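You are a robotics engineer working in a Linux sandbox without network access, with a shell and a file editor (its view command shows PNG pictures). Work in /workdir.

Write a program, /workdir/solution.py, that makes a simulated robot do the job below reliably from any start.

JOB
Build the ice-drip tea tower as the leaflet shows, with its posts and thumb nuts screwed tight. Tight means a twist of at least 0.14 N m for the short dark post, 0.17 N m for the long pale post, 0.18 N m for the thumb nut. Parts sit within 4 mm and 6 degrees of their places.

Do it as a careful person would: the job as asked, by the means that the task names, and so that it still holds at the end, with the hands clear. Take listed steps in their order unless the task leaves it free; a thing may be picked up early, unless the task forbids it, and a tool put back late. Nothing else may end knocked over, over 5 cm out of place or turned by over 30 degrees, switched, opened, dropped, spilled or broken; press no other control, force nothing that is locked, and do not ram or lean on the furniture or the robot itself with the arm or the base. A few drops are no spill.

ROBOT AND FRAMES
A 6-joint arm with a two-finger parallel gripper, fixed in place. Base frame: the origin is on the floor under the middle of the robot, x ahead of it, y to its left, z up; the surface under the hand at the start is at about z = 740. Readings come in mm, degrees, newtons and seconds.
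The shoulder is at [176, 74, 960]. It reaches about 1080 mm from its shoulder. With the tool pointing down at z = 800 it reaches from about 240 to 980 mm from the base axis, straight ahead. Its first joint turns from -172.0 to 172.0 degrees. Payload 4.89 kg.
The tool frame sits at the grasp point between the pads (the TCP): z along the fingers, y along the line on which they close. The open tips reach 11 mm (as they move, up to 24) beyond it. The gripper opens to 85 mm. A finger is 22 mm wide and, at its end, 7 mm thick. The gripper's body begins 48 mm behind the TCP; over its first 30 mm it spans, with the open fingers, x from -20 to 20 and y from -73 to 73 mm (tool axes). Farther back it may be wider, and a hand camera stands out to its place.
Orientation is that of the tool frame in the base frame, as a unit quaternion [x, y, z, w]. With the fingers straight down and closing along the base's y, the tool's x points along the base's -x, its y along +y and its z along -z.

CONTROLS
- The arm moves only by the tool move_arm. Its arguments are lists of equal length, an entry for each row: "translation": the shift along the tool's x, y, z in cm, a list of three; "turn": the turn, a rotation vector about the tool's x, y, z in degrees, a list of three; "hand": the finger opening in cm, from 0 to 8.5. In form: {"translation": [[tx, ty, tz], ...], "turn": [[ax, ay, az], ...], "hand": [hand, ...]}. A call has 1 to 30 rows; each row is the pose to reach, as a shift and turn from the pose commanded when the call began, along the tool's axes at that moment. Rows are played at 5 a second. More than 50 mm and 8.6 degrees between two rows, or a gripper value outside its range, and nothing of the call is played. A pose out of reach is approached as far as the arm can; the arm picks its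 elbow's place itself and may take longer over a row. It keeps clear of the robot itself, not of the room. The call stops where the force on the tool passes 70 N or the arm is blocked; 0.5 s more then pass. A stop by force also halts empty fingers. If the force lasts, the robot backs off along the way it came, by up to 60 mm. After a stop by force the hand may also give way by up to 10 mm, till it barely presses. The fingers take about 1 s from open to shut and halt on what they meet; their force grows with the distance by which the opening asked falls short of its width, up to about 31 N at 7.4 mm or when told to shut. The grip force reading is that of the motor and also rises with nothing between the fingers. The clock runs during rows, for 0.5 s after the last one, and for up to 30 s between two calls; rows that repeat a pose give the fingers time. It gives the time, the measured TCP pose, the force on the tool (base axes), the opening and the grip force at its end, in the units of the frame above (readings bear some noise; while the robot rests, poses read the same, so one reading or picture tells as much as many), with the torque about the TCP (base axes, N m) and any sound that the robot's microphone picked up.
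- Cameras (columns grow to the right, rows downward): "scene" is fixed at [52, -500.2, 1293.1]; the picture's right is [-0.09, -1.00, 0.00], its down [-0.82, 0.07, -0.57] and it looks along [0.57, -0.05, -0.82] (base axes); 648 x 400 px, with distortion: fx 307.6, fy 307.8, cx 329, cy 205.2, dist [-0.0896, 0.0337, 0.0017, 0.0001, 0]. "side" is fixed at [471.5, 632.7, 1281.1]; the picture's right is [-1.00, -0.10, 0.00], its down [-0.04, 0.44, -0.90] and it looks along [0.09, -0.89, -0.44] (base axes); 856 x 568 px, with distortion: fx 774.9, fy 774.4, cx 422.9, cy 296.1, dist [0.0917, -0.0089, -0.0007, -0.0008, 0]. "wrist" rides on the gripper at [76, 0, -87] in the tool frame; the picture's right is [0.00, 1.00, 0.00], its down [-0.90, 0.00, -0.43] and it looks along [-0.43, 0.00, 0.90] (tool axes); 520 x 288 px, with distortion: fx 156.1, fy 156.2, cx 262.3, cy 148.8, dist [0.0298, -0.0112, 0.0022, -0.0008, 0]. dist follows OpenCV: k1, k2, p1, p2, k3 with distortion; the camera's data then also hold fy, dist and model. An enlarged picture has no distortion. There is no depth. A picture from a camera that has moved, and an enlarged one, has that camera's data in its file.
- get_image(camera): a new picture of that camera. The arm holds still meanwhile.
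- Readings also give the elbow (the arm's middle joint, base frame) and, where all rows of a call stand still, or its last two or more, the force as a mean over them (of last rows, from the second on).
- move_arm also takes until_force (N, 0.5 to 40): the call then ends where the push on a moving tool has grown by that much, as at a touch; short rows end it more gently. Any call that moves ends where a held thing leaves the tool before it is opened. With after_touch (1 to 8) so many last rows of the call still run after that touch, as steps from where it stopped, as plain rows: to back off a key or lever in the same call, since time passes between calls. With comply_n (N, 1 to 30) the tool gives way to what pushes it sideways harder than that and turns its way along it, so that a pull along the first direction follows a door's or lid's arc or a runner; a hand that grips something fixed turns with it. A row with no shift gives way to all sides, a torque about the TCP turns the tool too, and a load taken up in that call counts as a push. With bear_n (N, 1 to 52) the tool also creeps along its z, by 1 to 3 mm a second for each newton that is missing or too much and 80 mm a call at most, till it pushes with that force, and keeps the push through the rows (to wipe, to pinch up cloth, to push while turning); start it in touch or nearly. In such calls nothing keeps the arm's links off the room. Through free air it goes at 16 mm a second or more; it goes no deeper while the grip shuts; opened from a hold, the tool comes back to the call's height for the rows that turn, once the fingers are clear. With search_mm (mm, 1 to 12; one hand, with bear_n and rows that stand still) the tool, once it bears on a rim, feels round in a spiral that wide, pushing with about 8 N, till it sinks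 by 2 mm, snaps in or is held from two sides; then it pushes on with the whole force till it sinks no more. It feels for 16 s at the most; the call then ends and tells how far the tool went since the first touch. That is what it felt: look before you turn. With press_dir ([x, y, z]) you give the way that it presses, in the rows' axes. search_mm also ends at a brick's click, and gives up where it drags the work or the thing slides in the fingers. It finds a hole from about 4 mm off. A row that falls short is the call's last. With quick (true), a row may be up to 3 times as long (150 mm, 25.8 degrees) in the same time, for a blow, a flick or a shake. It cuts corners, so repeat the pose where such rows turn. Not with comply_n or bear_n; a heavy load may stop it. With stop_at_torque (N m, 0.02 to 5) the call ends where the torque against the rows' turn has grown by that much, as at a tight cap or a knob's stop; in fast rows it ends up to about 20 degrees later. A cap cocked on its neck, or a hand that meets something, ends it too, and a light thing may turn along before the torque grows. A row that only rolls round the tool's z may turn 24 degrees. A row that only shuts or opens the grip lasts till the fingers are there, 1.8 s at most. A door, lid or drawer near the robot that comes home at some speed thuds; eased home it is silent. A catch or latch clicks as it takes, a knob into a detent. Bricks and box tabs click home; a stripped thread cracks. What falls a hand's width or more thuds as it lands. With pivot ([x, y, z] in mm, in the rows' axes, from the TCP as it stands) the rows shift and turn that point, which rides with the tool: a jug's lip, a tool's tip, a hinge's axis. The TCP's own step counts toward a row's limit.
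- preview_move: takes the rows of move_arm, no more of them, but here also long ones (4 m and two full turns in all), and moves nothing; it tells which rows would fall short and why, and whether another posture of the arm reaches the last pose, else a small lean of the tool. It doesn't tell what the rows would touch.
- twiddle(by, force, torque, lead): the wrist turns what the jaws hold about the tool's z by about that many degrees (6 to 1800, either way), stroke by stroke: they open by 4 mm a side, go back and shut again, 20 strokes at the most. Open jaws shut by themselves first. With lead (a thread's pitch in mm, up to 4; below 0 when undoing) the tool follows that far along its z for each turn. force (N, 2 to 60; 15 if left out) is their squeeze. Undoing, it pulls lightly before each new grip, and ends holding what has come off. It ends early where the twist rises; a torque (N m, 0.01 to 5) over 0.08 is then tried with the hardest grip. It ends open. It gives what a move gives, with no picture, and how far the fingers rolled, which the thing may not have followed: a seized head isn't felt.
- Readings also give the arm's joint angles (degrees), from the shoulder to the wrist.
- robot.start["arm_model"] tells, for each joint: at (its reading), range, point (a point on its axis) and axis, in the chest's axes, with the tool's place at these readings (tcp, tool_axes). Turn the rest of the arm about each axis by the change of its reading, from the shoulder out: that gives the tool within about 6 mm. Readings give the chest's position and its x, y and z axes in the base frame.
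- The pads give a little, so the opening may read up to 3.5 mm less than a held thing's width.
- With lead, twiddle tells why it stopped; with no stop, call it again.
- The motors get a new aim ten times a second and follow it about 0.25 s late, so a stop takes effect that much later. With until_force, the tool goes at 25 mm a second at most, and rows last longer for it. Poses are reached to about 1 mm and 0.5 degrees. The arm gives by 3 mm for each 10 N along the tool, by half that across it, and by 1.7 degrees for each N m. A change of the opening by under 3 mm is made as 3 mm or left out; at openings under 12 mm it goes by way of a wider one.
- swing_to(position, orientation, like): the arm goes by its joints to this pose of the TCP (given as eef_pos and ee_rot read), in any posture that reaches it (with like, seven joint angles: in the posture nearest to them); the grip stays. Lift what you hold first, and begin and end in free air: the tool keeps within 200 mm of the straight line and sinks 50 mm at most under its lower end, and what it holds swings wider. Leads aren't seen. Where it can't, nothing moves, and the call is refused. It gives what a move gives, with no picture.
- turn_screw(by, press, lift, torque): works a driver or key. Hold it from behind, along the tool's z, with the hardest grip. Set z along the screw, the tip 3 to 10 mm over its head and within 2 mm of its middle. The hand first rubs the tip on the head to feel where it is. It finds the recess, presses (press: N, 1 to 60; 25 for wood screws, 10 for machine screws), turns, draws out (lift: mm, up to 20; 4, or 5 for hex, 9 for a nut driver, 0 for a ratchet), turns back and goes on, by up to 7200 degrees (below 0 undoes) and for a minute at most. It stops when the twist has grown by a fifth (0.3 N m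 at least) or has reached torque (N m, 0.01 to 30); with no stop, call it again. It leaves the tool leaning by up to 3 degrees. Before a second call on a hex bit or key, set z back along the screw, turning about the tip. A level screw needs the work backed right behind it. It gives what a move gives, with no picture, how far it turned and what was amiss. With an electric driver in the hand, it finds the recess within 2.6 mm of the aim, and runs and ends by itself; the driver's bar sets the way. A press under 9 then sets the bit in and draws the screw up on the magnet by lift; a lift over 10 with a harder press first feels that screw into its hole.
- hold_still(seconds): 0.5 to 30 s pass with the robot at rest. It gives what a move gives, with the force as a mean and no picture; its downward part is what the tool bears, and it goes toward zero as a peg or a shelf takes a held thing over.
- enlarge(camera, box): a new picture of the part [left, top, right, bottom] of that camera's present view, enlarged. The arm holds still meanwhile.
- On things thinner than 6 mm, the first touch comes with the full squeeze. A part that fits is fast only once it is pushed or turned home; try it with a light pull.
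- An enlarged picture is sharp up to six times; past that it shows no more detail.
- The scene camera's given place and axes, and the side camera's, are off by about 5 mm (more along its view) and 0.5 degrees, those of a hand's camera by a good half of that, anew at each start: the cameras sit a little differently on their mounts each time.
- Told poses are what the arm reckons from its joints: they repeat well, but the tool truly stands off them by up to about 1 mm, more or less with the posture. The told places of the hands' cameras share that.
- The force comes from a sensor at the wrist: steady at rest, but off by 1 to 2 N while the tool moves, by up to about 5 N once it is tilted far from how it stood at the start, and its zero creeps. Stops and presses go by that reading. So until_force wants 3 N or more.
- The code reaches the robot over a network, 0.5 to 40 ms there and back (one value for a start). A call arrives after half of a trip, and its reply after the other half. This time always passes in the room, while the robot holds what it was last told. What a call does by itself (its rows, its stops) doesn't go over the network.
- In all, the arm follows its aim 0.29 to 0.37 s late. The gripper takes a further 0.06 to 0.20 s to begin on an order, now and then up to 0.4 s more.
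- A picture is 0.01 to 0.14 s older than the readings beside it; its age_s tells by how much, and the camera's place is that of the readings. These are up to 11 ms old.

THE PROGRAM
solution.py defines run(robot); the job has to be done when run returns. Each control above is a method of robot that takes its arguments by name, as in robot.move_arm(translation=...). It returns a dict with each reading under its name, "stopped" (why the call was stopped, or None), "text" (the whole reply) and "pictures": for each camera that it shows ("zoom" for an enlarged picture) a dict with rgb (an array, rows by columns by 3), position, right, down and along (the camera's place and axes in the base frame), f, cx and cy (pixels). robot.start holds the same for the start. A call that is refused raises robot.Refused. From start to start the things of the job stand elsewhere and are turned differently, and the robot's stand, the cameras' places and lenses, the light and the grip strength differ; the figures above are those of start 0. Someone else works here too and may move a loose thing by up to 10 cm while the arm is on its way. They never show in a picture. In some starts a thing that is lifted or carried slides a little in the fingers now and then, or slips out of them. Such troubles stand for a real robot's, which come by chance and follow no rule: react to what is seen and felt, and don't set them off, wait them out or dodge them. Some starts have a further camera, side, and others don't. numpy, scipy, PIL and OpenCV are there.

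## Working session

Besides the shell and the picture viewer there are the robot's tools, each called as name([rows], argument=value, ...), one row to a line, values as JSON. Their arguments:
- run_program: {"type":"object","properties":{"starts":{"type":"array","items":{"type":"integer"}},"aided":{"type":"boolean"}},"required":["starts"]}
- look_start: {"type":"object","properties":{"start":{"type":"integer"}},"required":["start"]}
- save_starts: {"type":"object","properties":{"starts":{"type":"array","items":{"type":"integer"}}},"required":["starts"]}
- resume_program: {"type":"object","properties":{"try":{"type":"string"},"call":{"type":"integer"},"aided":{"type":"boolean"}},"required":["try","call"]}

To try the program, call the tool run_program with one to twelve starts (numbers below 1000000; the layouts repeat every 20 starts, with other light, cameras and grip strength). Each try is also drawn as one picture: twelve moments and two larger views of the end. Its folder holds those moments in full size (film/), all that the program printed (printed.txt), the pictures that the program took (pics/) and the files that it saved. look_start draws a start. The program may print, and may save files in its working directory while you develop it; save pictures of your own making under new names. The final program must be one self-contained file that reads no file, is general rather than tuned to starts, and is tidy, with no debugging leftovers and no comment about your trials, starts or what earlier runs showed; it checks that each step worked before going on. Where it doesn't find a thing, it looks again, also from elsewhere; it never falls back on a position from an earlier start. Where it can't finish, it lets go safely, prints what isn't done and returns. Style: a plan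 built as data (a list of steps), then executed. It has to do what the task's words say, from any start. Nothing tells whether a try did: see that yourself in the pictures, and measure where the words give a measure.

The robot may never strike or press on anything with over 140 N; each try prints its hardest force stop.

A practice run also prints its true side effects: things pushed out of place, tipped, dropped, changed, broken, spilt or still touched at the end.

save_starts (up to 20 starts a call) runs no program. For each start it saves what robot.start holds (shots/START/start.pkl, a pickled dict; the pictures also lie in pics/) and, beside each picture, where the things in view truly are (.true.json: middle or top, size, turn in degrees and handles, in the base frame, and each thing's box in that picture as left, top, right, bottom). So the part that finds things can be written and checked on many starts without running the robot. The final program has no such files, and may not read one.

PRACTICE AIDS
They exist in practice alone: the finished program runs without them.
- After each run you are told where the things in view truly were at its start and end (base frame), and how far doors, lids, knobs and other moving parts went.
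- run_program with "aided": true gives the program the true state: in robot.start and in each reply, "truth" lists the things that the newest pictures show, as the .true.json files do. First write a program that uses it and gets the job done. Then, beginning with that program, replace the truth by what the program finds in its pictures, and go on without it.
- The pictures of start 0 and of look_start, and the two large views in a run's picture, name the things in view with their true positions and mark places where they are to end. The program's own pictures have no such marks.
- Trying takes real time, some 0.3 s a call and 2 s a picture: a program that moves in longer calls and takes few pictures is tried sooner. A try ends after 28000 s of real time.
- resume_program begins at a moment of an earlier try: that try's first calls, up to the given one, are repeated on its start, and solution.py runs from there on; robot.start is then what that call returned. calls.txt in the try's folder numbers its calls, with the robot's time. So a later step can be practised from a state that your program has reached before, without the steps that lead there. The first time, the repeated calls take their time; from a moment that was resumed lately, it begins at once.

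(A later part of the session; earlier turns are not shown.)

run_program(starts=[200,202,203,204,205,206,208,210,211,216,217,218])

```text
start 200: the program ran to its end; ended at 1429 s after 533 calls; force stops 0; side effects: none; picture: runs/034_start200/film.png
truly, at the start (base frame, mm): tower base middle [480.0, -374.0, 757.0], turned 63.0 degrees; glass beaker middle [231.0, -487.0, 773.0], turned -45.0 degrees; tower shelf middle [694.0, -218.0, 757.0], turned -148.0 degrees; seat ring middle [484.0, -181.0, 749.0], turned -31.0 degrees; tower shelf middle [742.0, -295.0, 757.0], turned -148.0 degrees; seat ring middle [166.0, -682.0, 749.0], turned -154.0 degrees; leaf funnel middle [259.0, -655.0, 776.0], turned -16.0 degrees; leaf basket middle [647.0, -560.0, 758.0], turned -21.0 degrees; drip plate middle [124.0, -512.0, 748.0], turned 129.0 degrees; ice funnel middle [593.0, -725.0, 786.0], turned -69.0 degrees; funnel lid middle [317.0, -547.0, 748.0], turned -14.0 degrees; valve needle middle [323.0, -710.0, 796.0], turned -135.0 degrees; short dark post middle [852.0, -34.0, 752.0], turned -13.0 degrees; long pale post middle [564.0, -100.0, 797.0], turned -108.0 degrees; thumb nut middle [605.0, -177.0, 748.0], turned 138.0 degrees; short dark post middle [701.0, 18.0, 752.0], turned -177.0 degrees
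truly, at the end (base frame, mm): tower base middle [480.0, -372.0, 757.0], turned 63.0 degrees; glass beaker middle [480.0, -373.0, 791.0], turned -32.0 degrees; tower shelf middle [481.0, -372.0, 951.0], turned 63.0 degrees; seat ring middle [481.0, -372.0, 956.0], turned -50.0 degrees; tower shelf middle [481.0, -372.0, 847.0], turned 63.0 degrees; seat ring middle [481.0, -372.0, 852.0], turned -116.0 degrees; leaf funnel middle [481.0, -373.0, 871.0], turned 1.0 degrees; leaf basket middle [482.0, -372.0, 897.0], turned -35.0 degrees; drip plate middle [482.0, -373.0, 916.0], turned 155.0 degrees; ice funnel middle [481.0, -372.0, 985.0], turned -57.0 degrees; funnel lid middle [481.0, -372.0, 1032.0], turned 8.0 degrees; valve needle middle [481.0, -372.0, 1008.0], turned -108.0 degrees; short dark post middle [514.0, -306.0, 813.0], turned -72.0 degrees; long pale post middle [446.0, -439.0, 909.0], turned -167.0 degrees; thumb nut middle [514.0, -306.0, 964.0], turned 92.0 degrees; short dark post middle [446.0, -439.0, 813.0], turned -87.0 degrees
The tower is built, its posts and nuts screwed tight.

start 202: the program ran to its end; ended at 1462 s after 561 calls; force stops 0; side effects: none; picture: runs/034_start202/film.png
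truly, at the start (base frame, mm): tower base middle [425.0, -420.0, 757.0], turned 142.0 degrees; glass beaker middle [512.0, -686.0, 773.0], turned -17.0 degrees; tower shelf middle [667.0, -230.0, 757.0], turned -128.0 degrees; seat ring middle [529.0, -307.0, 749.0], turned 15.0 degrees; tower shelf middle [738.0, -285.0, 757.0], turned -128.0 degrees; seat ring middle [326.0, -564.0, 749.0], turned -77.0 degrees; leaf funnel middle [261.0, -462.0, 776.0], turned -161.0 degrees; leaf basket middle [243.0, -813.0, 758.0], turned 39.0 degrees; drip plate middle [204.0, -550.0, 748.0], turned 40.0 degrees; ice funnel middle [354.0, -825.0, 786.0], turned 106.0 degrees; funnel lid middle [131.0, -737.0, 748.0], turned 105.0 degrees; valve needle middle [298.0, -723.0, 796.0], turned -135.0 degrees; short dark post middle [598.0, -542.0, 752.0], turned 147.0 degrees; long pale post middle [449.0, -168.0, 797.0], turned -130.0 degrees; thumb nut middle [127.0, -516.0, 748.0], turned -1.0 degrees; short dark post middle [728.0, -460.0, 752.0], turned -160.0 degrees
truly, at the end (base frame, mm): tower base middle [425.0, -420.0, 757.0], turned 142.0 degrees; glass beaker middle [425.0, -420.0, 791.0], turned -11.0 degrees; tower shelf middle [426.0, -421.0, 951.0], turned 142.0 degrees; seat ring middle [426.0, -421.0, 956.0], turned -6.0 degrees; tower shelf middle [425.0, -420.0, 847.0], turned 142.0 degrees; seat ring middle [425.0, -420.0, 852.0], turned -81.0 degrees; leaf funnel middle [425.0, -420.0, 871.0], turned -148.0 degrees; leaf basket middle [426.0, -420.0, 897.0], turned 33.0 degrees; drip plate middle [425.0, -421.0, 916.0], turned 62.0 degrees; ice funnel middle [427.0, -421.0, 985.0], turned 123.0 degrees; funnel lid middle [427.0, -422.0, 1032.0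], turned 136.0 degrees; valve needle middle [428.0, -421.0, 1008.0], turned -116.0 degrees; short dark post middle [485.0, -466.0, 813.0], turned -143.0 degrees; long pale post middle [485.0, -466.0, 909.0], turned -165.0 degrees; thumb nut middle [366.0, -374.0, 964.0], turned 6.0 degrees; short dark post middle [366.0, -374.0, 813.0], turned 82.0 degrees
upper shelf: the arm was stopped (stopped in row 3: the held thing left the tool; the commanded pose is now the measured one)
The tower is built, its posts and nuts screwed tight.

start 203: the program ran to its end; ended at 1482 s after 531 calls; force stops 0; side effects: none; picture: runs/034_start203/film.png
truly, at the start (base frame, mm): tower base middle [560.0, -373.0, 757.0], turned -48.0 degrees; glass beaker middle [230.0, -256.0, 773.0], turned -12.0 degrees; tower shelf middle [708.0, -52.0, 757.0], turned -152.0 degrees; seat ring middle [139.0, -540.0, 749.0], turned -96.0 degrees; tower shelf middle [751.0, -131.0, 757.0], turned -152.0 degrees; seat ring middle [173.0, -345.0, 749.0], turned -67.0 degrees; leaf funnel middle [450.0, -562.0, 776.0], turned 80.0 degrees; leaf basket middle [397.0, -106.0, 758.0], turned -84.0 degrees; drip plate middle [297.0, -454.0, 748.0], turned -84.0 degrees; ice funnel middle [409.0, -389.0, 786.0], turned -42.0 degrees; funnel lid middle [193.0, -620.0, 748.0], turned 150.0 degrees; valve needle middle [287.0, -604.0, 796.0], turned -135.0 degrees; short dark post middle [644.0, -277.0, 752.0], turned -37.0 degrees; long pale post middle [559.0, -10.0, 797.0], turned -145.0 degrees; thumb nut middle [350.0, -280.0, 748.0], turned 30.0 degrees; short dark post middle [417.0, -220.0, 752.0], turned 12.0 degrees
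truly, at the end (base frame, mm): tower base middle [560.0, -373.0, 757.0], turned -48.0 degrees; glass beaker middle [559.0, -373.0, 791.0], turned -19.0 degrees; tower shelf middle [560.0, -373.0, 951.0], turned 133.0 degrees; seat ring middle [560.0, -374.0, 852.0], turned -93.0 degrees; tower shelf middle [560.0, -373.0, 847.0], turned 131.0 degrees; seat ring middle [561.0, -373.0, 956.0], turned 1.0 degrees; leaf funnel middle [560.0, -374.0, 871.0], turned 102.0 degrees; leaf basket middle [560.0, -374.0, 897.0], turned -100.0 degrees; drip plate middle [561.0, -375.0, 916.0], turned -56.0 degrees; ice funnel middle [560.0, -374.0, 985.0], turned -27.0 degrees; funnel lid middle [561.0, -373.0, 1032.0], turned -150.0 degrees; valve needle middle [561.0, -373.0, 1008.0], turned -99.0 degrees; short dark post middle [509.0, -317.0, 813.0], turned 102.0 degrees; long pale post middle [610.0, -429.0, 909.0], turned 149.0 degrees; thumb nut middle [610.0, -429.0, 964.0], turned 24.0 degrees; short dark post middle [610.0, -429.0, 813.0], turned 102.0 degrees
The tower is built, its posts and nuts screwed tight.

start 204: the program ran to its end; ended at 1395 s after 503 calls; force stops 0; side effects: none; picture: runs/034_start204/film.png
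truly, at the start (base frame, mm): tower base middle [432.0, -395.0, 757.0], turned -32.0 degrees; glass beaker middle [571.0, -527.0, 773.0], turned -124.0 degrees; tower shelf middle [580.0, -244.0, 757.0], turned -134.0 degrees; seat ring middle [129.0, -575.0, 749.0], turned 32.0 degrees; tower shelf middle [645.0, -306.0, 757.0], turned -134.0 degrees; seat ring middle [212.0, -425.0, 749.0], turned -129.0 degrees; leaf funnel middle [166.0, -482.0, 776.0], turned 123.0 degrees; leaf basket middle [281.0, -471.0, 758.0], turned 154.0 degrees; drip plate middle [130.0, -411.0, 748.0], turned -154.0 degrees; ice funnel middle [429.0, -695.0, 786.0], turned -19.0 degrees; funnel lid middle [53.0, -706.0, 748.0], turned 95.0 degrees; valve needle middle [167.0, -763.0, 796.0], turned -129.0 degrees; short dark post middle [300.0, -250.0, 752.0], turned -131.0 degrees; long pale post middle [506.0, -122.0, 797.0], turned -155.0 degrees; thumb nut middle [258.0, -344.0, 748.0], turned -62.0 degrees; short dark post middle [464.0, -192.0, 752.0], turned 18.0 degrees
truly, at the end (base frame, mm): tower base middle [432.0, -395.0, 757.0], turned -32.0 degrees; glass beaker middle [433.0, -395.0, 791.0], turned -124.0 degrees; tower shelf middle [432.0, -396.0, 951.0], turned 148.0 degrees; seat ring middle [432.0, -395.0, 852.0], turned 54.0 degrees; tower shelf middle [432.0, -395.0, 847.0], turned 148.0 degrees; seat ring middle [432.0, -396.0, 956.0], turned -106.0 degrees; leaf funnel middle [432.0, -395.0, 871.0], turned 153.0 degrees; leaf basket middle [432.0, -396.0, 897.0], turned 174.0 degrees; drip plate middle [433.0, -395.0, 916.0], turned -121.0 degrees; ice funnel middle [431.0, -395.0, 985.0], turned -4.0 degrees; funnel lid middle [432.0, -395.0, 1032.0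], turned 138.0 degrees; valve needle middle [432.0, -395.0, 1008.0], turned -93.0 degrees; short dark post middle [496.0, -435.0, 813.0], turned 88.0 degrees; long pale post middle [496.0, -435.0, 909.0], turned 136.0 degrees; thumb nut middle [496.0, -435.0, 964.0], turned -71.0 degrees; short dark post middle [368.0, -356.0, 813.0], turned -32.0 degrees
The tower is built, its posts and nuts screwed tight.

start 205: the program ran to its end; ended at 1682 s after 703 calls; force stops 0; side effects: none; picture: runs/034_start205/film.png
truly, at the start (base frame, mm): tower base middle [537.0, -362.0, 757.0], turned -134.0 degrees; glass beaker middle [598.0, -161.0, 773.0], turned 162.0 degrees; tower shelf middle [812.0, -146.0, 757.0], turned -162.0 degrees; seat ring middle [687.0, -400.0, 749.0], turned 88.0 degrees; tower shelf middle [840.0, -232.0, 757.0], turned -162.0 degrees; seat ring middle [228.0, -416.0, 749.0], turned 56.0 degrees; leaf funnel middle [664.0, -551.0, 776.0], turned -5.0 degrees; leaf basket middle [374.0, -430.0, 758.0], turned -113.0 degrees; drip plate middle [186.0, -484.0, 748.0], turned -146.0 degrees; ice funnel middle [284.0, -532.0, 786.0], turned 77.0 degrees; funnel lid middle [321.0, -352.0, 748.0], turned -175.0 degrees; valve needle middle [364.0, -718.0, 796.0], turned -126.0 degrees; short dark post middle [554.0, -91.0, 752.0], turned 15.0 degrees; long pale post middle [697.0, -100.0, 797.0], turned -103.0 degrees; thumb nut middle [745.0, -65.0, 748.0], turned 102.0 degrees; short dark post middle [683.0, -23.0, 752.0], turned -139.0 degrees
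truly, at the end (base frame, mm): tower base middle [536.0, -361.0, 757.0], turned -134.0 degrees; glass beaker middle [536.0, -361.0, 791.0], turned 104.0 degrees; tower shelf middle [536.0, -361.0, 951.0], turned 45.0 degrees; seat ring middle [536.0, -361.0, 852.0], turned 31.0 degrees; tower shelf middle [535.0, -361.0, 847.0], turned 45.0 degrees; seat ring middle [536.0, -361.0, 956.0], turned 94.0 degrees; leaf funnel middle [536.0, -361.0, 871.0], turned -36.0 degrees; leaf basket middle [536.0, -361.0, 897.0], turned -164.0 degrees; drip plate middle [536.0, -361.0, 916.0], turned -159.0 degrees; ice funnel middle [536.0, -361.0, 985.0], turned 114.0 degrees; funnel lid middle [536.0, -362.0, 1032.0], turned -149.0 degrees; valve needle middle [536.0, -362.0, 1008.0], turned -88.0 degrees; short dark post middle [484.0, -415.0, 813.0], turned -89.0 degrees; long pale post middle [484.0, -415.0, 909.0], turned -163.0 degrees; thumb nut middle [588.0, -307.0, 964.0], turned 118.0 degrees; short dark post middle [588.0, -307.0, 813.0], turned 106.0 degrees
first nut: the arm was stopped (stopped in row 11: the held thing left the tool; the commanded pose is now the measured one)
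second nut: the arm was stopped (stopped in row 3: the held thing left the tool; the commanded pose is now the measured one)
The tower is built, its posts and nuts screwed tight.

start 206: the program ran to its end; ended at 1476 s after 552 calls; force stops 0; side effects: none; picture: runs/034_start206/film.png
truly, at the start (base frame, mm): tower base middle [596.0, -472.0, 757.0], turned -58.0 degrees; glass beaker middle [169.0, -798.0, 773.0], turned 21.0 degrees; tower shelf middle [712.0, -302.0, 757.0], turned -137.0 degrees; seat ring middle [438.0, -554.0, 749.0], turned 167.0 degrees; tower shelf middle [774.0, -368.0, 757.0], turned -137.0 degrees; seat ring middle [517.0, -595.0, 749.0], turned -131.0 degrees; leaf funnel middle [315.0, -606.0, 776.0], turned 112.0 degrees; leaf basket middle [93.0, -633.0, 758.0], turned -172.0 degrees; drip plate middle [228.0, -577.0, 748.0], turned -103.0 degrees; ice funnel middle [419.0, -899.0, 786.0], turned -82.0 degrees; funnel lid middle [582.0, -750.0, 748.0], turned 53.0 degrees; valve needle middle [308.0, -790.0, 796.0], turned -138.0 degrees; short dark post middle [495.0, -260.0, 752.0], turned -42.0 degrees; long pale post middle [550.0, -218.0, 797.0], turned -138.0 degrees; thumb nut middle [592.0, -160.0, 748.0], turned -34.0 degrees; short dark post middle [374.0, -374.0, 752.0], turned 60.0 degrees
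truly, at the end (base frame, mm): tower base middle [596.0, -472.0, 757.0], turned -59.0 degrees; glass beaker middle [595.0, -472.0, 791.0], turned 60.0 degrees; tower shelf middle [597.0, -472.0, 951.0], turned 121.0 degrees; seat ring middle [596.0, -473.0, 956.0], turned 179.0 degrees; tower shelf middle [596.0, -472.0, 847.0], turned 121.0 degrees; seat ring middle [596.0, -473.0, 852.0], turned -78.0 degrees; leaf funnel middle [597.0, -473.0, 871.0], turned 133.0 degrees; leaf basket middle [597.0, -473.0, 897.0], turned -130.0 degrees; drip plate middle [598.0, -473.0, 916.0], turned -73.0 degrees; ice funnel middle [596.0, -473.0, 985.0], turned -58.0 degrees; funnel lid middle [595.0, -473.0, 1032.0], turned 65.0 degrees; valve needle middle [595.0, -472.0, 1008.0], turned -109.0 degrees; short dark post middle [557.0, -408.0, 813.0], turned 92.0 degrees; long pale post middle [635.0, -536.0, 909.0], turned -162.0 degrees; thumb nut middle [557.0, -408.0, 964.0], turned -79.0 degrees; short dark post middle [635.0, -536.0, 813.0], turned -89.0 degrees
first pale post: the arm was stopped (stopped in row 10: the held thing left the tool; the commanded pose is now the measured one)
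The tower is built, its posts and nuts screwed tight.

start 208: the program ran to its end; ended at 1403 s after 517 calls; force stops 0; side effects: none; picture: runs/034_start208/film.png
truly, at the start (base frame, mm): tower base middle [674.0, -335.0, 757.0], turned -34.0 degrees; glass beaker middle [242.0, -675.0, 773.0], turned 39.0 degrees; tower shelf middle [818.0, -161.0, 757.0], turned -140.0 degrees; seat ring middle [475.0, -320.0, 749.0], turned 109.0 degrees; tower shelf middle [875.0, -230.0, 757.0], turned -140.0 degrees; seat ring middle [434.0, -395.0, 749.0], turned 119.0 degrees; leaf funnel middle [321.0, -587.0, 776.0], turned 93.0 degrees; leaf basket middle [336.0, -368.0, 758.0], turned -33.0 degrees; drip plate middle [238.0, -357.0, 748.0], turned 83.0 degrees; ice funnel middle [637.0, -552.0, 786.0], turned -128.0 degrees; funnel lid middle [334.0, -476.0, 748.0], turned 48.0 degrees; valve needle middle [400.0, -553.0, 796.0], turned -144.0 degrees; short dark post middle [493.0, -148.0, 752.0], turned -149.0 degrees; long pale post middle [621.0, -140.0, 797.0], turned -109.0 degrees; thumb nut middle [650.0, -59.0, 748.0], turned -152.0 degrees; short dark post middle [809.0, 71.0, 752.0], turned -50.0 degrees
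truly, at the end (base frame, mm): tower base middle [674.0, -335.0, 757.0], turned -34.0 degrees; glass beaker middle [674.0, -335.0, 791.0], turned 95.0 degrees; tower shelf middle [675.0, -335.0, 951.0], turned 146.0 degrees; seat ring middle [675.0, -335.0, 956.0], turned 128.0 degrees; tower shelf middle [675.0, -335.0, 847.0], turned 146.0 degrees; seat ring middle [675.0, -335.0, 852.0], turned 102.0 degrees; leaf funnel middle [675.0, -335.0, 871.0], turned 170.0 degrees; leaf basket middle [675.0, -336.0, 897.0], turned -7.0 degrees; drip plate middle [676.0, -337.0, 916.0], turned 129.0 degrees; ice funnel middle [675.0, -334.0, 985.0], turned -103.0 degrees; funnel lid middle [676.0, -335.0, 1032.0], turned 89.0 degrees; valve needle middle [675.0, -335.0, 1008.0], turned -104.0 degrees; short dark post middle [736.0, -377.0, 813.0], turned -63.0 degrees; long pale post middle [736.0, -377.0, 909.0], turned -144.0 degrees; thumb nut middle [612.0, -293.0, 964.0], turned 175.0 degrees; short dark post middle [612.0, -293.0, 813.0], turned 116.0 degrees
The tower is built, its posts and nuts screwed tight.

start 210: the program ran to its end; ended at 1388 s after 517 calls; force stops 0; side effects: none; picture: runs/034_start210/film.png
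truly, at the start (base frame, mm): tower base middle [565.0, -383.0, 757.0], turned -133.0 degrees; glass beaker middle [735.0, -417.0, 773.0], turned 19.0 degrees; tower shelf middle [728.0, -167.0, 757.0], turned -147.0 degrees; seat ring middle [584.0, -586.0, 749.0], turned 31.0 degrees; tower shelf middle [778.0, -242.0, 757.0], turned -147.0 degrees; seat ring middle [223.0, -487.0, 749.0], turned -46.0 degrees; leaf funnel middle [324.0, -333.0, 776.0], turned 20.0 degrees; leaf basket middle [172.0, -661.0, 758.0], turned -56.0 degrees; drip plate middle [148.0, -522.0, 748.0], turned 109.0 degrees; ice funnel middle [647.0, -525.0, 786.0], turned 141.0 degrees; funnel lid middle [370.0, -870.0, 748.0], turned 98.0 degrees; valve needle middle [314.0, -606.0, 796.0], turned -114.0 degrees; short dark post middle [801.0, -366.0, 752.0], turned 115.0 degrees; long pale post middle [558.0, -103.0, 797.0], turned -124.0 degrees; thumb nut middle [513.0, -128.0, 748.0], turned -150.0 degrees; short dark post middle [445.0, -264.0, 752.0], turned 146.0 degrees
truly, at the end (base frame, mm): tower base middle [561.0, -382.0, 757.0], turned -133.0 degrees; glass beaker middle [562.0, -382.0, 791.0], turned -22.0 degrees; tower shelf middle [561.0, -382.0, 951.0], turned 47.0 degrees; seat ring middle [561.0, -382.0, 852.0], turned 36.0 degrees; tower shelf middle [562.0, -382.0, 847.0], turned 47.0 degrees; seat ring middle [561.0, -383.0, 956.0], turned -2.0 degrees; leaf funnel middle [561.0, -382.0, 871.0], turned -1.0 degrees; leaf basket middle [561.0, -383.0, 897.0], turned -48.0 degrees; drip plate middle [561.0, -382.0, 916.0], turned 116.0 degrees; ice funnel middle [562.0, -383.0, 985.0], turned 155.0 degrees; funnel lid middle [561.0, -382.0, 1032.0],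 turned 142.0 degrees; valve needle middle [561.0, -382.0, 1008.0], turned -75.0 degrees; short dark post middle [612.0, -327.0, 813.0], turned 107.0 degrees; long pale post middle [511.0, -437.0, 909.0], turned -161.0 degrees; thumb nut middle [511.0, -437.0, 964.0], turned 164.0 degrees; short dark post middle [511.0, -437.0, 813.0], turned -27.0 degrees
The tower is built, its posts and nuts screwed tight.

start 211: the program ran to its end; ended at 1531 s after 555 calls; force stops 0; side effects: none; picture: runs/034_start211/film.png
truly, at the start (base frame, mm): tower base middle [662.0, -369.0, 757.0], turned 37.0 degrees; glass beaker middle [425.0, -192.0, 773.0], turned 107.0 degrees; tower shelf middle [783.0, -148.0, 757.0], turned -112.0 degrees; seat ring middle [539.0, -214.0, 749.0], turned -154.0 degrees; tower shelf middle [866.0, -182.0, 757.0], turned -112.0 degrees; seat ring middle [515.0, -296.0, 749.0], turned -44.0 degrees; leaf funnel middle [283.0, -426.0, 776.0], turned 173.0 degrees; leaf basket middle [572.0, -594.0, 758.0], turned 45.0 degrees; drip plate middle [361.0, -288.0, 748.0], turned 43.0 degrees; ice funnel middle [455.0, -413.0, 786.0], turned 140.0 degrees; funnel lid middle [319.0, -505.0, 748.0], turned -129.0 degrees; valve needle middle [358.0, -604.0, 796.0], turned -135.0 degrees; short dark post middle [921.0, -7.0, 752.0], turned -22.0 degrees; long pale post middle [643.0, -69.0, 797.0], turned -135.0 degrees; thumb nut middle [405.0, -367.0, 748.0], turned -28.0 degrees; short dark post middle [708.0, -18.0, 752.0], turned -78.0 degrees
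truly, at the end (base frame, mm): tower base middle [662.0, -368.0, 757.0], turned 37.0 degrees; glass beaker middle [663.0, -368.0, 791.0], turned 142.0 degrees; tower shelf middle [663.0, -368.0, 951.0], turned -143.0 degrees; seat ring middle [663.0, -368.0, 956.0], turned -153.0 degrees; tower shelf middle [662.0, -367.0, 847.0], turned -143.0 degrees; seat ring middle [662.0, -368.0, 852.0], turned -3.0 degrees; leaf funnel middle [662.0, -368.0, 871.0], turned -118.0 degrees; leaf basket middle [662.0, -369.0, 897.0], turned 100.0 degrees; drip plate middle [662.0, -368.0, 916.0], turned 93.0 degrees; ice funnel middle [663.0, -368.0, 985.0], turned 164.0 degrees; funnel lid middle [663.0, -368.0, 1032.0], turned -88.0 degrees; valve needle middle [663.0, -369.0, 1008.0], turned -94.0 degrees; short dark post middle [722.0, -323.0, 813.0], turned -8.0 degrees; long pale post middle [603.0, -414.0, 909.0], turned -155.0 degrees; thumb nut middle [603.0, -414.0, 964.0], turned -37.0 degrees; short dark post middle [603.0, -414.0, 813.0], turned 97.0 degrees
The tower is built, its posts and nuts screwed tight.

start 216: the program ran to its end; ended at 1473 s after 535 calls; force stops 0; side effects: none; picture: runs/034_start216/film.png
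truly, at the start (base frame, mm): tower base middle [547.0, -465.0, 757.0], turned -142.0 degrees; glass beaker middle [223.0, -611.0, 773.0], turned 18.0 degrees; tower shelf middle [724.0, -271.0, 757.0], turned -138.0 degrees; seat ring middle [512.0, -317.0, 749.0], turned -166.0 degrees; tower shelf middle [784.0, -337.0, 757.0], turned -138.0 degrees; seat ring middle [143.0, -667.0, 749.0], turned 8.0 degrees; leaf funnel middle [334.0, -568.0, 776.0], turned 129.0 degrees; leaf basket middle [579.0, -631.0, 758.0], turned 154.0 degrees; drip plate middle [366.0, -444.0, 748.0], turned -21.0 degrees; ice funnel middle [513.0, -807.0, 768.0], turned -149.0 degrees; funnel lid middle [299.0, -695.0, 748.0], turned 159.0 degrees; valve needle middle [331.0, -795.0, 796.0], turned -145.0 degrees; short dark post middle [815.0, -447.0, 752.0], turned -134.0 degrees; long pale post middle [589.0, -250.0, 797.0], turned -167.0 degrees; thumb nut middle [674.0, -615.0, 748.0], turned 85.0 degrees; short dark post middle [679.0, -102.0, 752.0], turned 127.0 degrees
truly, at the end (base frame, mm): tower base middle [547.0, -463.0, 757.0], turned -142.0 degrees; glass beaker middle [547.0, -463.0, 791.0], turned 10.0 degrees; tower shelf middle [546.0, -463.0, 951.0], turned 38.0 degrees; seat ring middle [547.0, -462.0, 956.0], turned -169.0 degrees; tower shelf middle [546.0, -463.0, 847.0], turned 38.0 degrees; seat ring middle [547.0, -463.0, 852.0], turned 8.0 degrees; leaf funnel middle [547.0, -463.0, 871.0], turned 111.0 degrees; leaf basket middle [548.0, -463.0, 897.0], turned 122.0 degrees; drip plate middle [548.0, -463.0, 916.0], turned -48.0 degrees; ice funnel middle [547.0, -462.0, 985.0], turned 26.0 degrees; funnel lid middle [547.0, -462.0, 1032.0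], turned -143.0 degrees; valve needle middle [548.0, -463.0, 1008.0], turned -111.0 degrees; short dark post middle [606.0, -417.0, 813.0], turned 98.0 degrees; long pale post middle [488.0, -510.0, 909.0], turned 129.0 degrees; thumb nut middle [606.0, -417.0, 964.0], turned 72.0 degrees; short dark post middle [488.0, -510.0, 813.0], turned -97.0 degrees
The tower is built, its posts and nuts screwed tight.

start 217: the program ran to its end; ended at 1620 s after 626 calls; force stops 0; side effects: none; picture: runs/034_start217/film.png
truly, at the start (base frame, mm): tower base middle [609.0, -383.0, 757.0], turned -132.0 degrees; glass beaker middle [696.0, -531.0, 773.0], turned -179.0 degrees; tower shelf middle [767.0, -217.0, 757.0], turned -124.0 degrees; seat ring middle [367.0, -378.0, 749.0], turned 95.0 degrees; tower shelf middle [842.0, -268.0, 757.0], turned -124.0 degrees; seat ring middle [231.0, -493.0, 749.0], turned -167.0 degrees; leaf funnel middle [567.0, -687.0, 764.0], turned -133.0 degrees; leaf basket middle [644.0, -621.0, 758.0], turned 117.0 degrees; drip plate middle [308.0, -613.0, 748.0], turned -5.0 degrees; ice funnel middle [348.0, -473.0, 786.0], turned 127.0 degrees; funnel lid middle [459.0, -806.0, 748.0], turned -70.0 degrees; valve needle middle [393.0, -710.0, 796.0], turned -135.0 degrees; short dark post middle [632.0, -118.0, 752.0], turned -164.0 degrees; long pale post middle [571.0, -163.0, 797.0], turned -138.0 degrees; thumb nut middle [534.0, -241.0, 748.0], turned 167.0 degrees; short dark post middle [972.0, -121.0, 752.0], turned 131.0 degrees
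truly, at the end (base frame, mm): tower base middle [608.0, -382.0, 757.0], turned -132.0 degrees; glass beaker middle [608.0, -382.0, 791.0], turned 148.0 degrees; tower shelf middle [609.0, -383.0, 951.0], turned -132.0 degrees; seat ring middle [609.0, -383.0, 956.0], turned 119.0 degrees; tower shelf middle [609.0, -382.0, 847.0], turned 47.0 degrees; seat ring middle [609.0, -382.0, 852.0], turned -169.0 degrees; leaf funnel middle [609.0, -382.0, 871.0], turned 92.0 degrees; leaf basket middle [609.0, -382.0, 897.0], turned 91.0 degrees; drip plate middle [609.0, -382.0, 916.0], turned -10.0 degrees; ice funnel middle [609.0, -382.0, 985.0], turned 158.0 degrees; funnel lid middle [608.0, -382.0, 1032.0], turned -18.0 degrees; valve needle middle [608.0, -382.0, 1008.0], turned -98.0 degrees; short dark post middle [558.0, -438.0, 813.0], turned 93.0 degrees; long pale post middle [558.0, -438.0, 909.0], turned -161.0 degrees; thumb nut middle [558.0, -438.0, 964.0], turned 137.0 degrees; short dark post middle [659.0, -327.0, 813.0], turned -132.0 degrees
leaf funnel: the arm was stopped (stopped in row 5: the held thing left the tool; the commanded pose is now the measured one)
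The tower is built, its posts and nuts screwed tight.

start 218: the program ran to its end; ended at 1407 s after 501 calls; force stops 0; side effects: none; picture: runs/034_start218/film.png
truly, at the start (base frame, mm): tower base middle [469.0, -444.0, 757.0], turned -144.0 degrees; glass beaker middle [371.0, -721.0, 773.0], turned 64.0 degrees; tower shelf middle [629.0, -208.0, 757.0], turned -131.0 degrees; seat ring middle [227.0, -488.0, 749.0], turned 64.0 degrees; tower shelf middle [697.0, -267.0, 757.0], turned -131.0 degrees; seat ring middle [238.0, -593.0, 749.0], turned 39.0 degrees; leaf funnel middle [493.0, -640.0, 776.0], turned 40.0 degrees; leaf basket middle [141.0, -449.0, 758.0], turned -81.0 degrees; drip plate middle [297.0, -443.0, 748.0], turned 141.0 degrees; ice funnel middle [491.0, -796.0, 786.0], turned 113.0 degrees; funnel lid middle [88.0, -662.0, 748.0], turned 48.0 degrees; valve needle middle [217.0, -745.0, 796.0], turned -135.0 degrees; short dark post middle [386.0, -299.0, 752.0], turned -78.0 degrees; long pale post middle [525.0, -294.0, 797.0], turned -152.0 degrees; thumb nut middle [278.0, -344.0, 748.0], turned 135.0 degrees; short dark post middle [468.0, -202.0, 752.0], turned -90.0 degrees
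truly, at the end (base frame, mm): tower base middle [468.0, -443.0, 757.0], turned -144.0 degrees; glass beaker middle [468.0, -443.0, 791.0], turned 47.0 degrees; tower shelf middle [468.0, -443.0, 951.0], turned 36.0 degrees; seat ring middle [468.0, -444.0, 956.0], turned 96.0 degrees; tower shelf middle [467.0, -443.0, 847.0], turned 36.0 degrees; seat ring middle [468.0, -443.0, 852.0], turned 29.0 degrees; leaf funnel middle [468.0, -443.0, 871.0], turned 12.0 degrees; leaf basket middle [468.0, -443.0, 897.0], turned -86.0 degrees; drip plate middle [468.0, -443.0, 916.0], turned 119.0 degrees; ice funnel middle [468.0, -444.0, 985.0], turned 136.0 degrees; funnel lid middle [468.0, -444.0, 1032.0], turned 97.0 degrees; valve needle middle [468.0, -444.0, 1008.0], turned -96.0 degrees; short dark post middle [408.0, -488.0, 813.0], turned 81.0 degrees; long pale post middle [408.0, -488.0, 909.0], turned -172.0 degrees; thumb nut middle [408.0, -488.0, 964.0], turned 119.0 degrees; short dark post middle [529.0, -399.0, 813.0], turned -84.0 degrees
The tower is built, its posts and nuts screwed tight.
```

View /workdir/runs/034_start202/film.png

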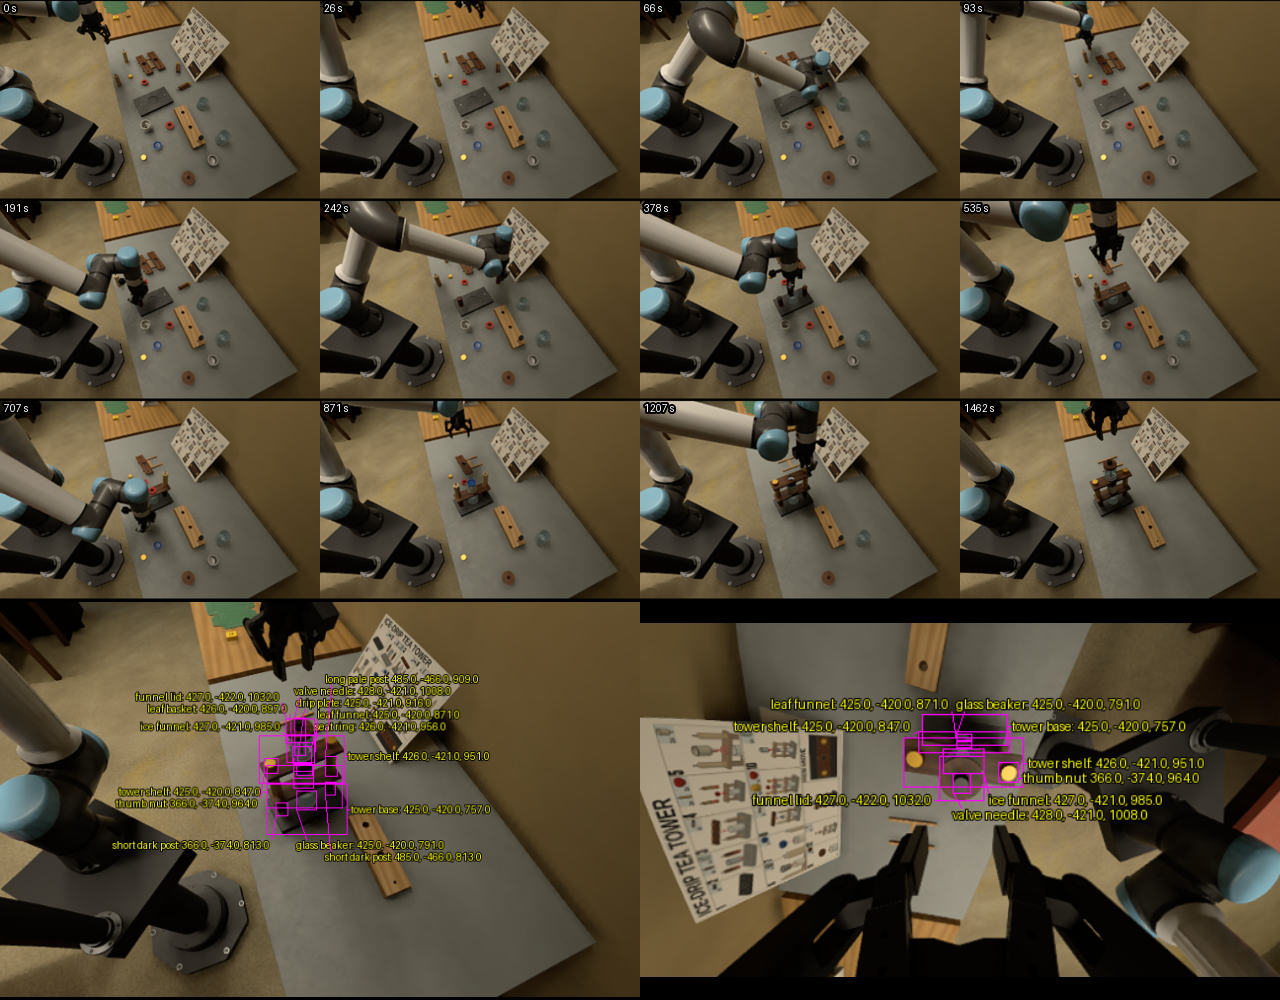

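```bash
cd /workdir; ls runs/034_start202 runs/034_start202/film; ls runs/034_start202/pics | wc -l; tail -30 runs/034_start202/calls.txt | cut -c1-220; cat runs/034_start202/printed.txt; df -h . | tail -1
```

```text
runs/034_start202:
calls.txt
film
film.png
pics
printed.txt
solution.py

runs/034_start202/film:
00_0s.png
01_26s.png
02_66s.png
03_93s.png
04_191s.png
05_242s.png
06_378s.png
07_535s.png
08_707s.png
09_871s.png
10_1207s.png
11_1462s.png
356
532 1412.7 s enlarge
533 1417.6 s move_arm
534 1418.8 s move_arm
535 1418.8 s enlarge
536 1424.7 s move_arm
537 1424.7 s enlarge
538 1425.7 s move_arm
539 1425.7 s enlarge
540 1427.6 s move_arm
541 1427.6 s enlarge
542 1428.5 s move_arm
543 1430.0 s move_arm
544 1431.2 s move_arm
545 1434.5 s move_arm
546 1434.5 s enlarge
547 1436.3 s move_arm
548 1441.0 s move_arm
549 1445.1 s move_arm
550 1445.1 s enlarge
551 1447.2 s move_arm
552 1448.2 s move_arm
553 1449.3 s move_arm
554 1451.7 s move_arm
555 1451.7 s enlarge
556 1456.6 s move_arm
557 1457.8 s move_arm
558 1457.8 s enlarge
559 1460.4 s move_arm
560 1461.3 s move_arm
561 1462.1 s move_arm
upper shelf: the arm was stopped (stopped in row 3: the held thing left the tool; the commanded pose is now the measured one)
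The tower is built, its posts and nuts screwed tight.
/dev/vda        252G  7.3G   74G   9% /
```

```bash
cd /workdir; ls runs/034_start202/pics | tail -6; cat > endm.py <<'EOF'
import sys,glob,cv2,numpy as np
runs=sys.argv[1:];tiles=[]
for r in runs:
    ps=sorted(p for p in glob.glob(r+'/pics/*.png') if 'zoom' in p)[-2:]
    t=np.hstack([cv2.resize(cv2.imread(p),(400,222)) for p in ps])
    cv2.putText(t,r.split('start')[-1],(5,20),0,0.7,(0,255,255),2);tiles.append(t)
while len(tiles)%2: tiles.append(np.zeros_like(tiles[0]))
cv2.imwrite('v/a.png',np.vstack([np.hstack(tiles[i:i+2]) for i in range(0,len(tiles),2)]))
EOF
python3 endm.py runs/034_*
```

```text
594_zoom.json
594_zoom.png
599_zoom.json
599_zoom.png
602_zoom.json
602_zoom.png
```

View /workdir/v/a.png

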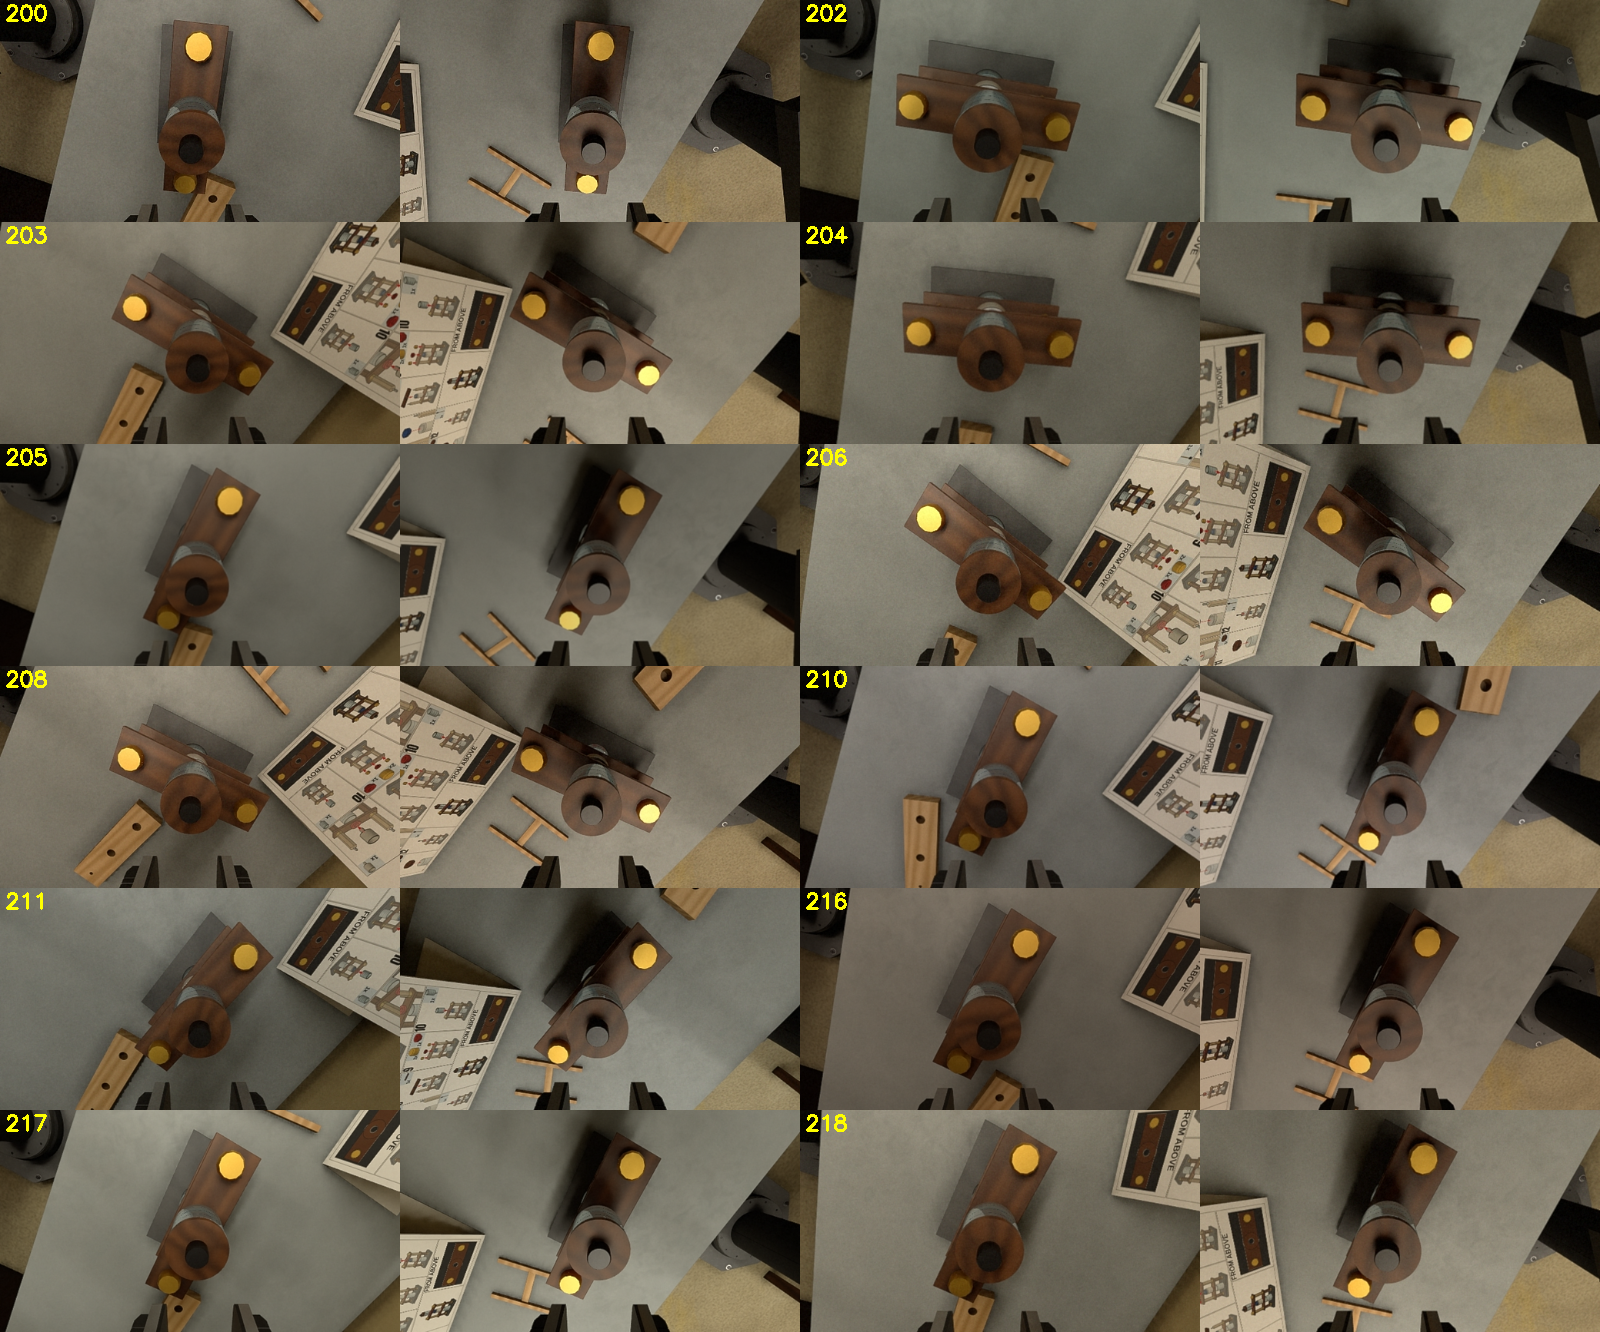

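```bash
cd /workdir; cat inject.py; cat src/z_dev.py; cat dev_extra.py
```

```text
# practice only: let go of the carried part in a few steps, to exercise the recovery
import re as _re, random as _random
_m = _re.search(r'start(\d+)', os.getcwd()); _seed = int(_m[1]) if _m else os.getpid()
_rng = _random.Random(_seed)
_todo = set(_rng.sample([s.label for s in PLAN], 4)) if _seed not in (39, 54) else set()
LOG('inject', os.getcwd(), _todo)
_co = Builder.carry_out
def co(self, step):
    _S['step'] = step.label; return _co(self, step)
Builder.carry_out = co
_ga = _Robot.__getattr__
def ga(self, name):
    f = _ga(self, name)
    if name != 'move_arm': return f
    def call(**k):
        b = _S['b']; n = len(k['hand'])
        if _S.get('step') in _todo and b.held is not None and n >= 7 and len(k) == 3:
            _todo.discard(_S['step']); i = _rng.randrange(1, max(2, n - 5)); h = k['hand'][0]
            LOG('!! INJECT row', i, 'of', n)
            r = f(translation=k['translation'][:i + 3], turn=k['turn'][:i + 3], hand=[h] * i + [min(8.5, h + 2.4)] * 3)
            f(translation=[[0, 0, 0]], turn=[[0, 0, 0]], hand=[min(8.5, h + 2.4)])
            r = dict(f(translation=[[0, 0, 0]], turn=[[0, 0, 0]], hand=[h])); r['stopped'] = 'the held thing left the tool'
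            LOG('!! INJECT at', np.array(r['eef_pos']), r.get('sound'))
            return r
        return f(**k)
    return call
_Robot.__getattr__ = ga

_nm = Planner.next_move; _forced = set()
def nm(self, part, seat):
    key = 'dark' if part.name == 'dark post' else 'other'
    if part.lying and key not in _forced and (key == 'dark') == (_seed % 4 == 0) and len(self.loose(next(s for s in PLAN if s.name == part.name))) == 1:
        _forced.add(key); LOG('!! INJECT push', brief(part)); return np.inf, None, None
    return _nm(self, part, seat)
Planner.next_move = nm


# ---------------- development hooks (not part of the final program) ----------------
import pickle, time, traceback, os
np.set_printoptions(precision=2, suppress=True, linewidth=200)
_log = open('log.txt', 'w')
_S = dict(calls=0, pics=0, t=0.0, b=None, depth=0, truth=None)
def LOG(*a):
    print(f"[{_S['t']:6.1f} c{_S['calls']} p{_S['pics']}]" + ' ' * _S['depth'], *a, file=_log, flush=True)
def P6(T):
    return f"{T[:3,3].round(1)} r{turn_vector(T).round(1)}"
def brief(x):
    if isinstance(x, Thing): return f"<{x.name} {x.middle.round(1)} tilt{x.tilt:.0f} s{x.score:.2f}>"
    if isinstance(x, Grasp): return f"<grasp {x.part.name} yaw{x.yaw:.0f} lean{x.lean} skew{x.skew:.0f} open{x.opening:.0f} along{x.along}>"
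    if isinstance(x, Step): return x.label
    if isinstance(x, View): return f"view{getattr(x,'number','')}"
    if isinstance(x, np.ndarray) and x.shape == (4, 4): return f"T{x[:3,3].round(1)}"
    if isinstance(x, (tuple, list)): return '(' + ','.join(brief(y) for y in x[:6]) + ')'
    if isinstance(x, float): return f"{x:.2f}"
    return str(x)
class _Robot:
    def __init__(self, robot):
        self._r = robot; self.start = robot.start; self.Refused = robot.Refused
    def __getattr__(self, name):
        f = getattr(self._r, name)
        def call(**k):
            r = f(**k); _S['calls'] += 1
            if r.get('truth'): _S['truth'] = r['truth']
            if 't' in r: _S['t'] = r['t']
            if name == 'enlarge': _S['pics'] += 1
            elif name == 'move_arm':
                o = {a: b for a, b in k.items() if a not in ('translation', 'turn', 'hand')}
                if any(x.startswith('out of reach') for x in r): LOG('  !! SHORT', r['out of reach, approached as far as the arm can'], np.array(r['eef_pos']))
                if o or r['stopped'] or r.get('sound') or abs(k['hand'][-1] - _S.get('hand', 0)) > 0.1 and len(k['hand']) == 1:
                    LOG('  . move', len(k['hand']), 'hand', round(k['hand'][-1] * 10, 1), o or '', (r['stopped'] or '').replace('the force on the tool changed by as much as was asked', 'TOUCH').split('; the commanded')[0], r.get('the tool went since the first touch', ''), np.array(r['eef_pos']), 'F', np.array(r['force']), 'op', r['opening'], r['gripper_force'], r.get('sound', '') or '')
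                _S['hand'] = k['hand'][-1]
            else: LOG('  .', name, k, ' | '.join(l for l in r['text'].split('\n') if not l.startswith(('ee_rot', 'joint', 'elbow', 'chest', 'gripper_f', 'force')))[:900])
            return r
        return call
def _trace(cls, *names):
    for name in names:
        def make(f, name):
            def g(self, *a, **k):
                LOG('>', name, *[brief(x) for x in a]); _S['depth'] += 1; t0 = time.process_time()
                try: r = f(self, *a, **k)
                finally: _S['depth'] -= 1
                dt = time.process_time() - t0
                if r is not None or dt > 3: LOG('<', name, brief(r), f'cpu{dt:.1f}' if dt > 1 else '')
                return r
            return g
        if hasattr(cls, name): setattr(cls, name, make(getattr(cls, name), name))
def _state():
    b = _S['b']
    return dict(things=[(t.name, t.place.copy(), t.score) for t in b.room.things], mount=b.camera.mount.copy(), tool=b.arm.tool.copy(), opening=b.arm.opening,
                held=None if b.held is None else b.room.things.index(b.held), hold=b.hold, built={k: b.room.things.index(v) for k, v in b.built.items()},
                grey=None if b.finder is None else b.finder.grey, bias=b.camera.bias.copy(), on_tool=b.camera.on_tool.copy(), truth=_S['truth'])
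_take = Camera.take
def take(self, box):
    v = _take(self, box); v.number = _S['pics']
    os.makedirs('views', exist_ok=True)
    pickle.dump(dict(told=v.told, f=v.f, centre=v.centre, rgb=cv2.imencode('.png', v.raw)[1], covers=v.covers, state=_state()), open(f'views/{v.number:03d}.pkl', 'wb'))
    return v
Camera.take = take
_init = View.__init__
def init(self, picture, *a):
    _init(self, picture, *a); self.raw = picture['rgb']
View.__init__ = init
_binit = Builder.__init__
def binit(self, robot):
    _binit(self, robot); _S['b'] = self
    if RESUME:
        st = pickle.load(open(RESUME, 'rb'))
        self.room.things += [Thing(KINDS[n], p, s) for n, p, s in st['things']]
        self.built = {k: self.room.things[i] for k, i in st['built'].items()}
        self.camera.mount[:] = st['mount']; self.camera.bias = st['bias']; self.camera.on_tool = st['on_tool']
        self.finder = Finder(st['grey'], np.unpackbits(st['cells'])[:GRID[..., 0].size].reshape(GRID.shape[:2]) > 0)
        self.survey = lambda: self.built['base']
        PLAN[:] = [s for s in PLAN if s.label not in self.built]
Builder.__init__ = binit
_put = Builder.carry_out
def put(self, step):
    st = _state(); st['cells'] = np.packbits(self.finder.cells)
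    pickle.dump(st, open(f"state_{_S['calls']}.pkl", 'wb'))
    if STOP == step.label: raise SystemError('dev stop')
    return _put(self, step)
Builder.carry_out = put
exec(open('/workdir/dev_extra.py').read())
_run = run
def run(robot):
    if RESUME:
        robot.start.update({k: v for k, v in pickle.load(open(os.path.dirname(RESUME) + '/start.pkl', 'rb')).items() if k not in robot.start or k in ('pictures', 'arm_model')})
    pickle.dump(dict(robot.start), open('start.pkl', 'wb'))
    _S['truth'] = robot.start.get('truth')
    try: _run(_Robot(robot))
    except Exception:
        LOG(traceback.format_exc()); print(traceback.format_exc()[-300:])
    if _S['b'] is not None: print('built', len(_S['b'].built) - 1, 't', _S['t'])
def true_of(part):
    c = [t for t in _S['truth'] or () if t['name'].endswith(part.name) and np.linalg.norm(t['centre'] - part.middle) < 25]
    return (f"TRUE d{(c[0]['centre'] - part.middle).round(1)} tilt{c[0]['tilt']}") if c else ''
_watch = Handler.watch_load
def watch(self, *a, **k):
    h = self.hold.copy(); r = _watch(self, *a, **k); c = apply(inverse(h), Z * 15)
    LOG('  track', brief(r), 'change', (apply(self.hold, c) - Z * 15).round(1), turn_vector(self.hold @ inverse(h))[:2].round(1), 'sup', brief(support(self.held.shape, self.held.place, [r], solids_near(self.room.apart_from(self.held), self.held.middle))[0]), f'z{self.held.place[2,3]-TABLE:.1f} tilt{self.held.tilt:.1f}', true_of(self.held)); return r
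Handler.watch_load = watch
_confirm = Handler.confirm
def confirm(self, part, *a):
    p = part.place.copy(); m = part.middle; r = _confirm(self, part, *a)
    LOG('  confirm', 'view%d' % _S['pics'], r, brief(part), 'moved', (part.middle - m).round(1), turn_vector(part.place @ inverse(p))[2].round(1), true_of(part)); return r
Handler.confirm = confirm
_ct = Builder.locate_tower
def ct(self, step, views, *a):
    p = self.built['base'].place.copy(); r = _ct(self, step, views, *a); b = self.built['base']
    LOG('  tower', brief(views), r, 'base moved', (b.place - p)[:2, 3].round(1), turn_vector(b.place @ inverse(p))[2].round(2), true_of(b)); return r
Builder.locate_tower = ct
_fm = Builder.fit_member
def fm(self, part, views, *a):
    r = _fm(self, part, views, *a); b = self.built['base']; t = Thing(part.kind, r[1])
    LOG('  member', brief(views), part.name, brief(r[0]), 'on base', apply(inverse(b.place), r[1][:3, 3]).round(1), f'tilt{t.tilt:.1f}', true_of(t)); return r
Builder.fit_member = fm
_sv = Scout.survey
def sv(self):
    r = _sv(self); LOG('mount', P6(self.camera.mount), 'bias', self.camera.bias)
    for t in self.room.things: LOG('   ', brief(t))
    return r
Scout.survey = sv
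_lo = Finder.locate
def lo(self, kind, views, *a):
    r = _lo(self, kind, views, *a); LOG('  locate', kind.name, brief(views), brief(r), true_of(r[0]) if r else ''); return r
Finder.locate = lo
_sc = Finder.scrutinize
def sc(self, doubt, views, *a):
    r = _sc(self, doubt, views, *a); LOG('  locate closer', brief(views), brief(r), true_of(r[0]) if r else ''); return r
Finder.scrutinize = sc
_tinit = Trouble.__init__
def tinit(self, *a):
    _tinit(self, *a); LOG('!! TROUBLE', *a)
Trouble.__init__ = tinit
_trace(Builder, 'put', 'take', 'park', 'screw', 'insert', 'choose', 'find_again', 'survey', 'scan_table', 'recover', 'centre', 'look_for', 'push', 'best_push', 'tighten')
if os.path.exists('/workdir/inject.on'): exec(open('/workdir/inject.py').read())
```

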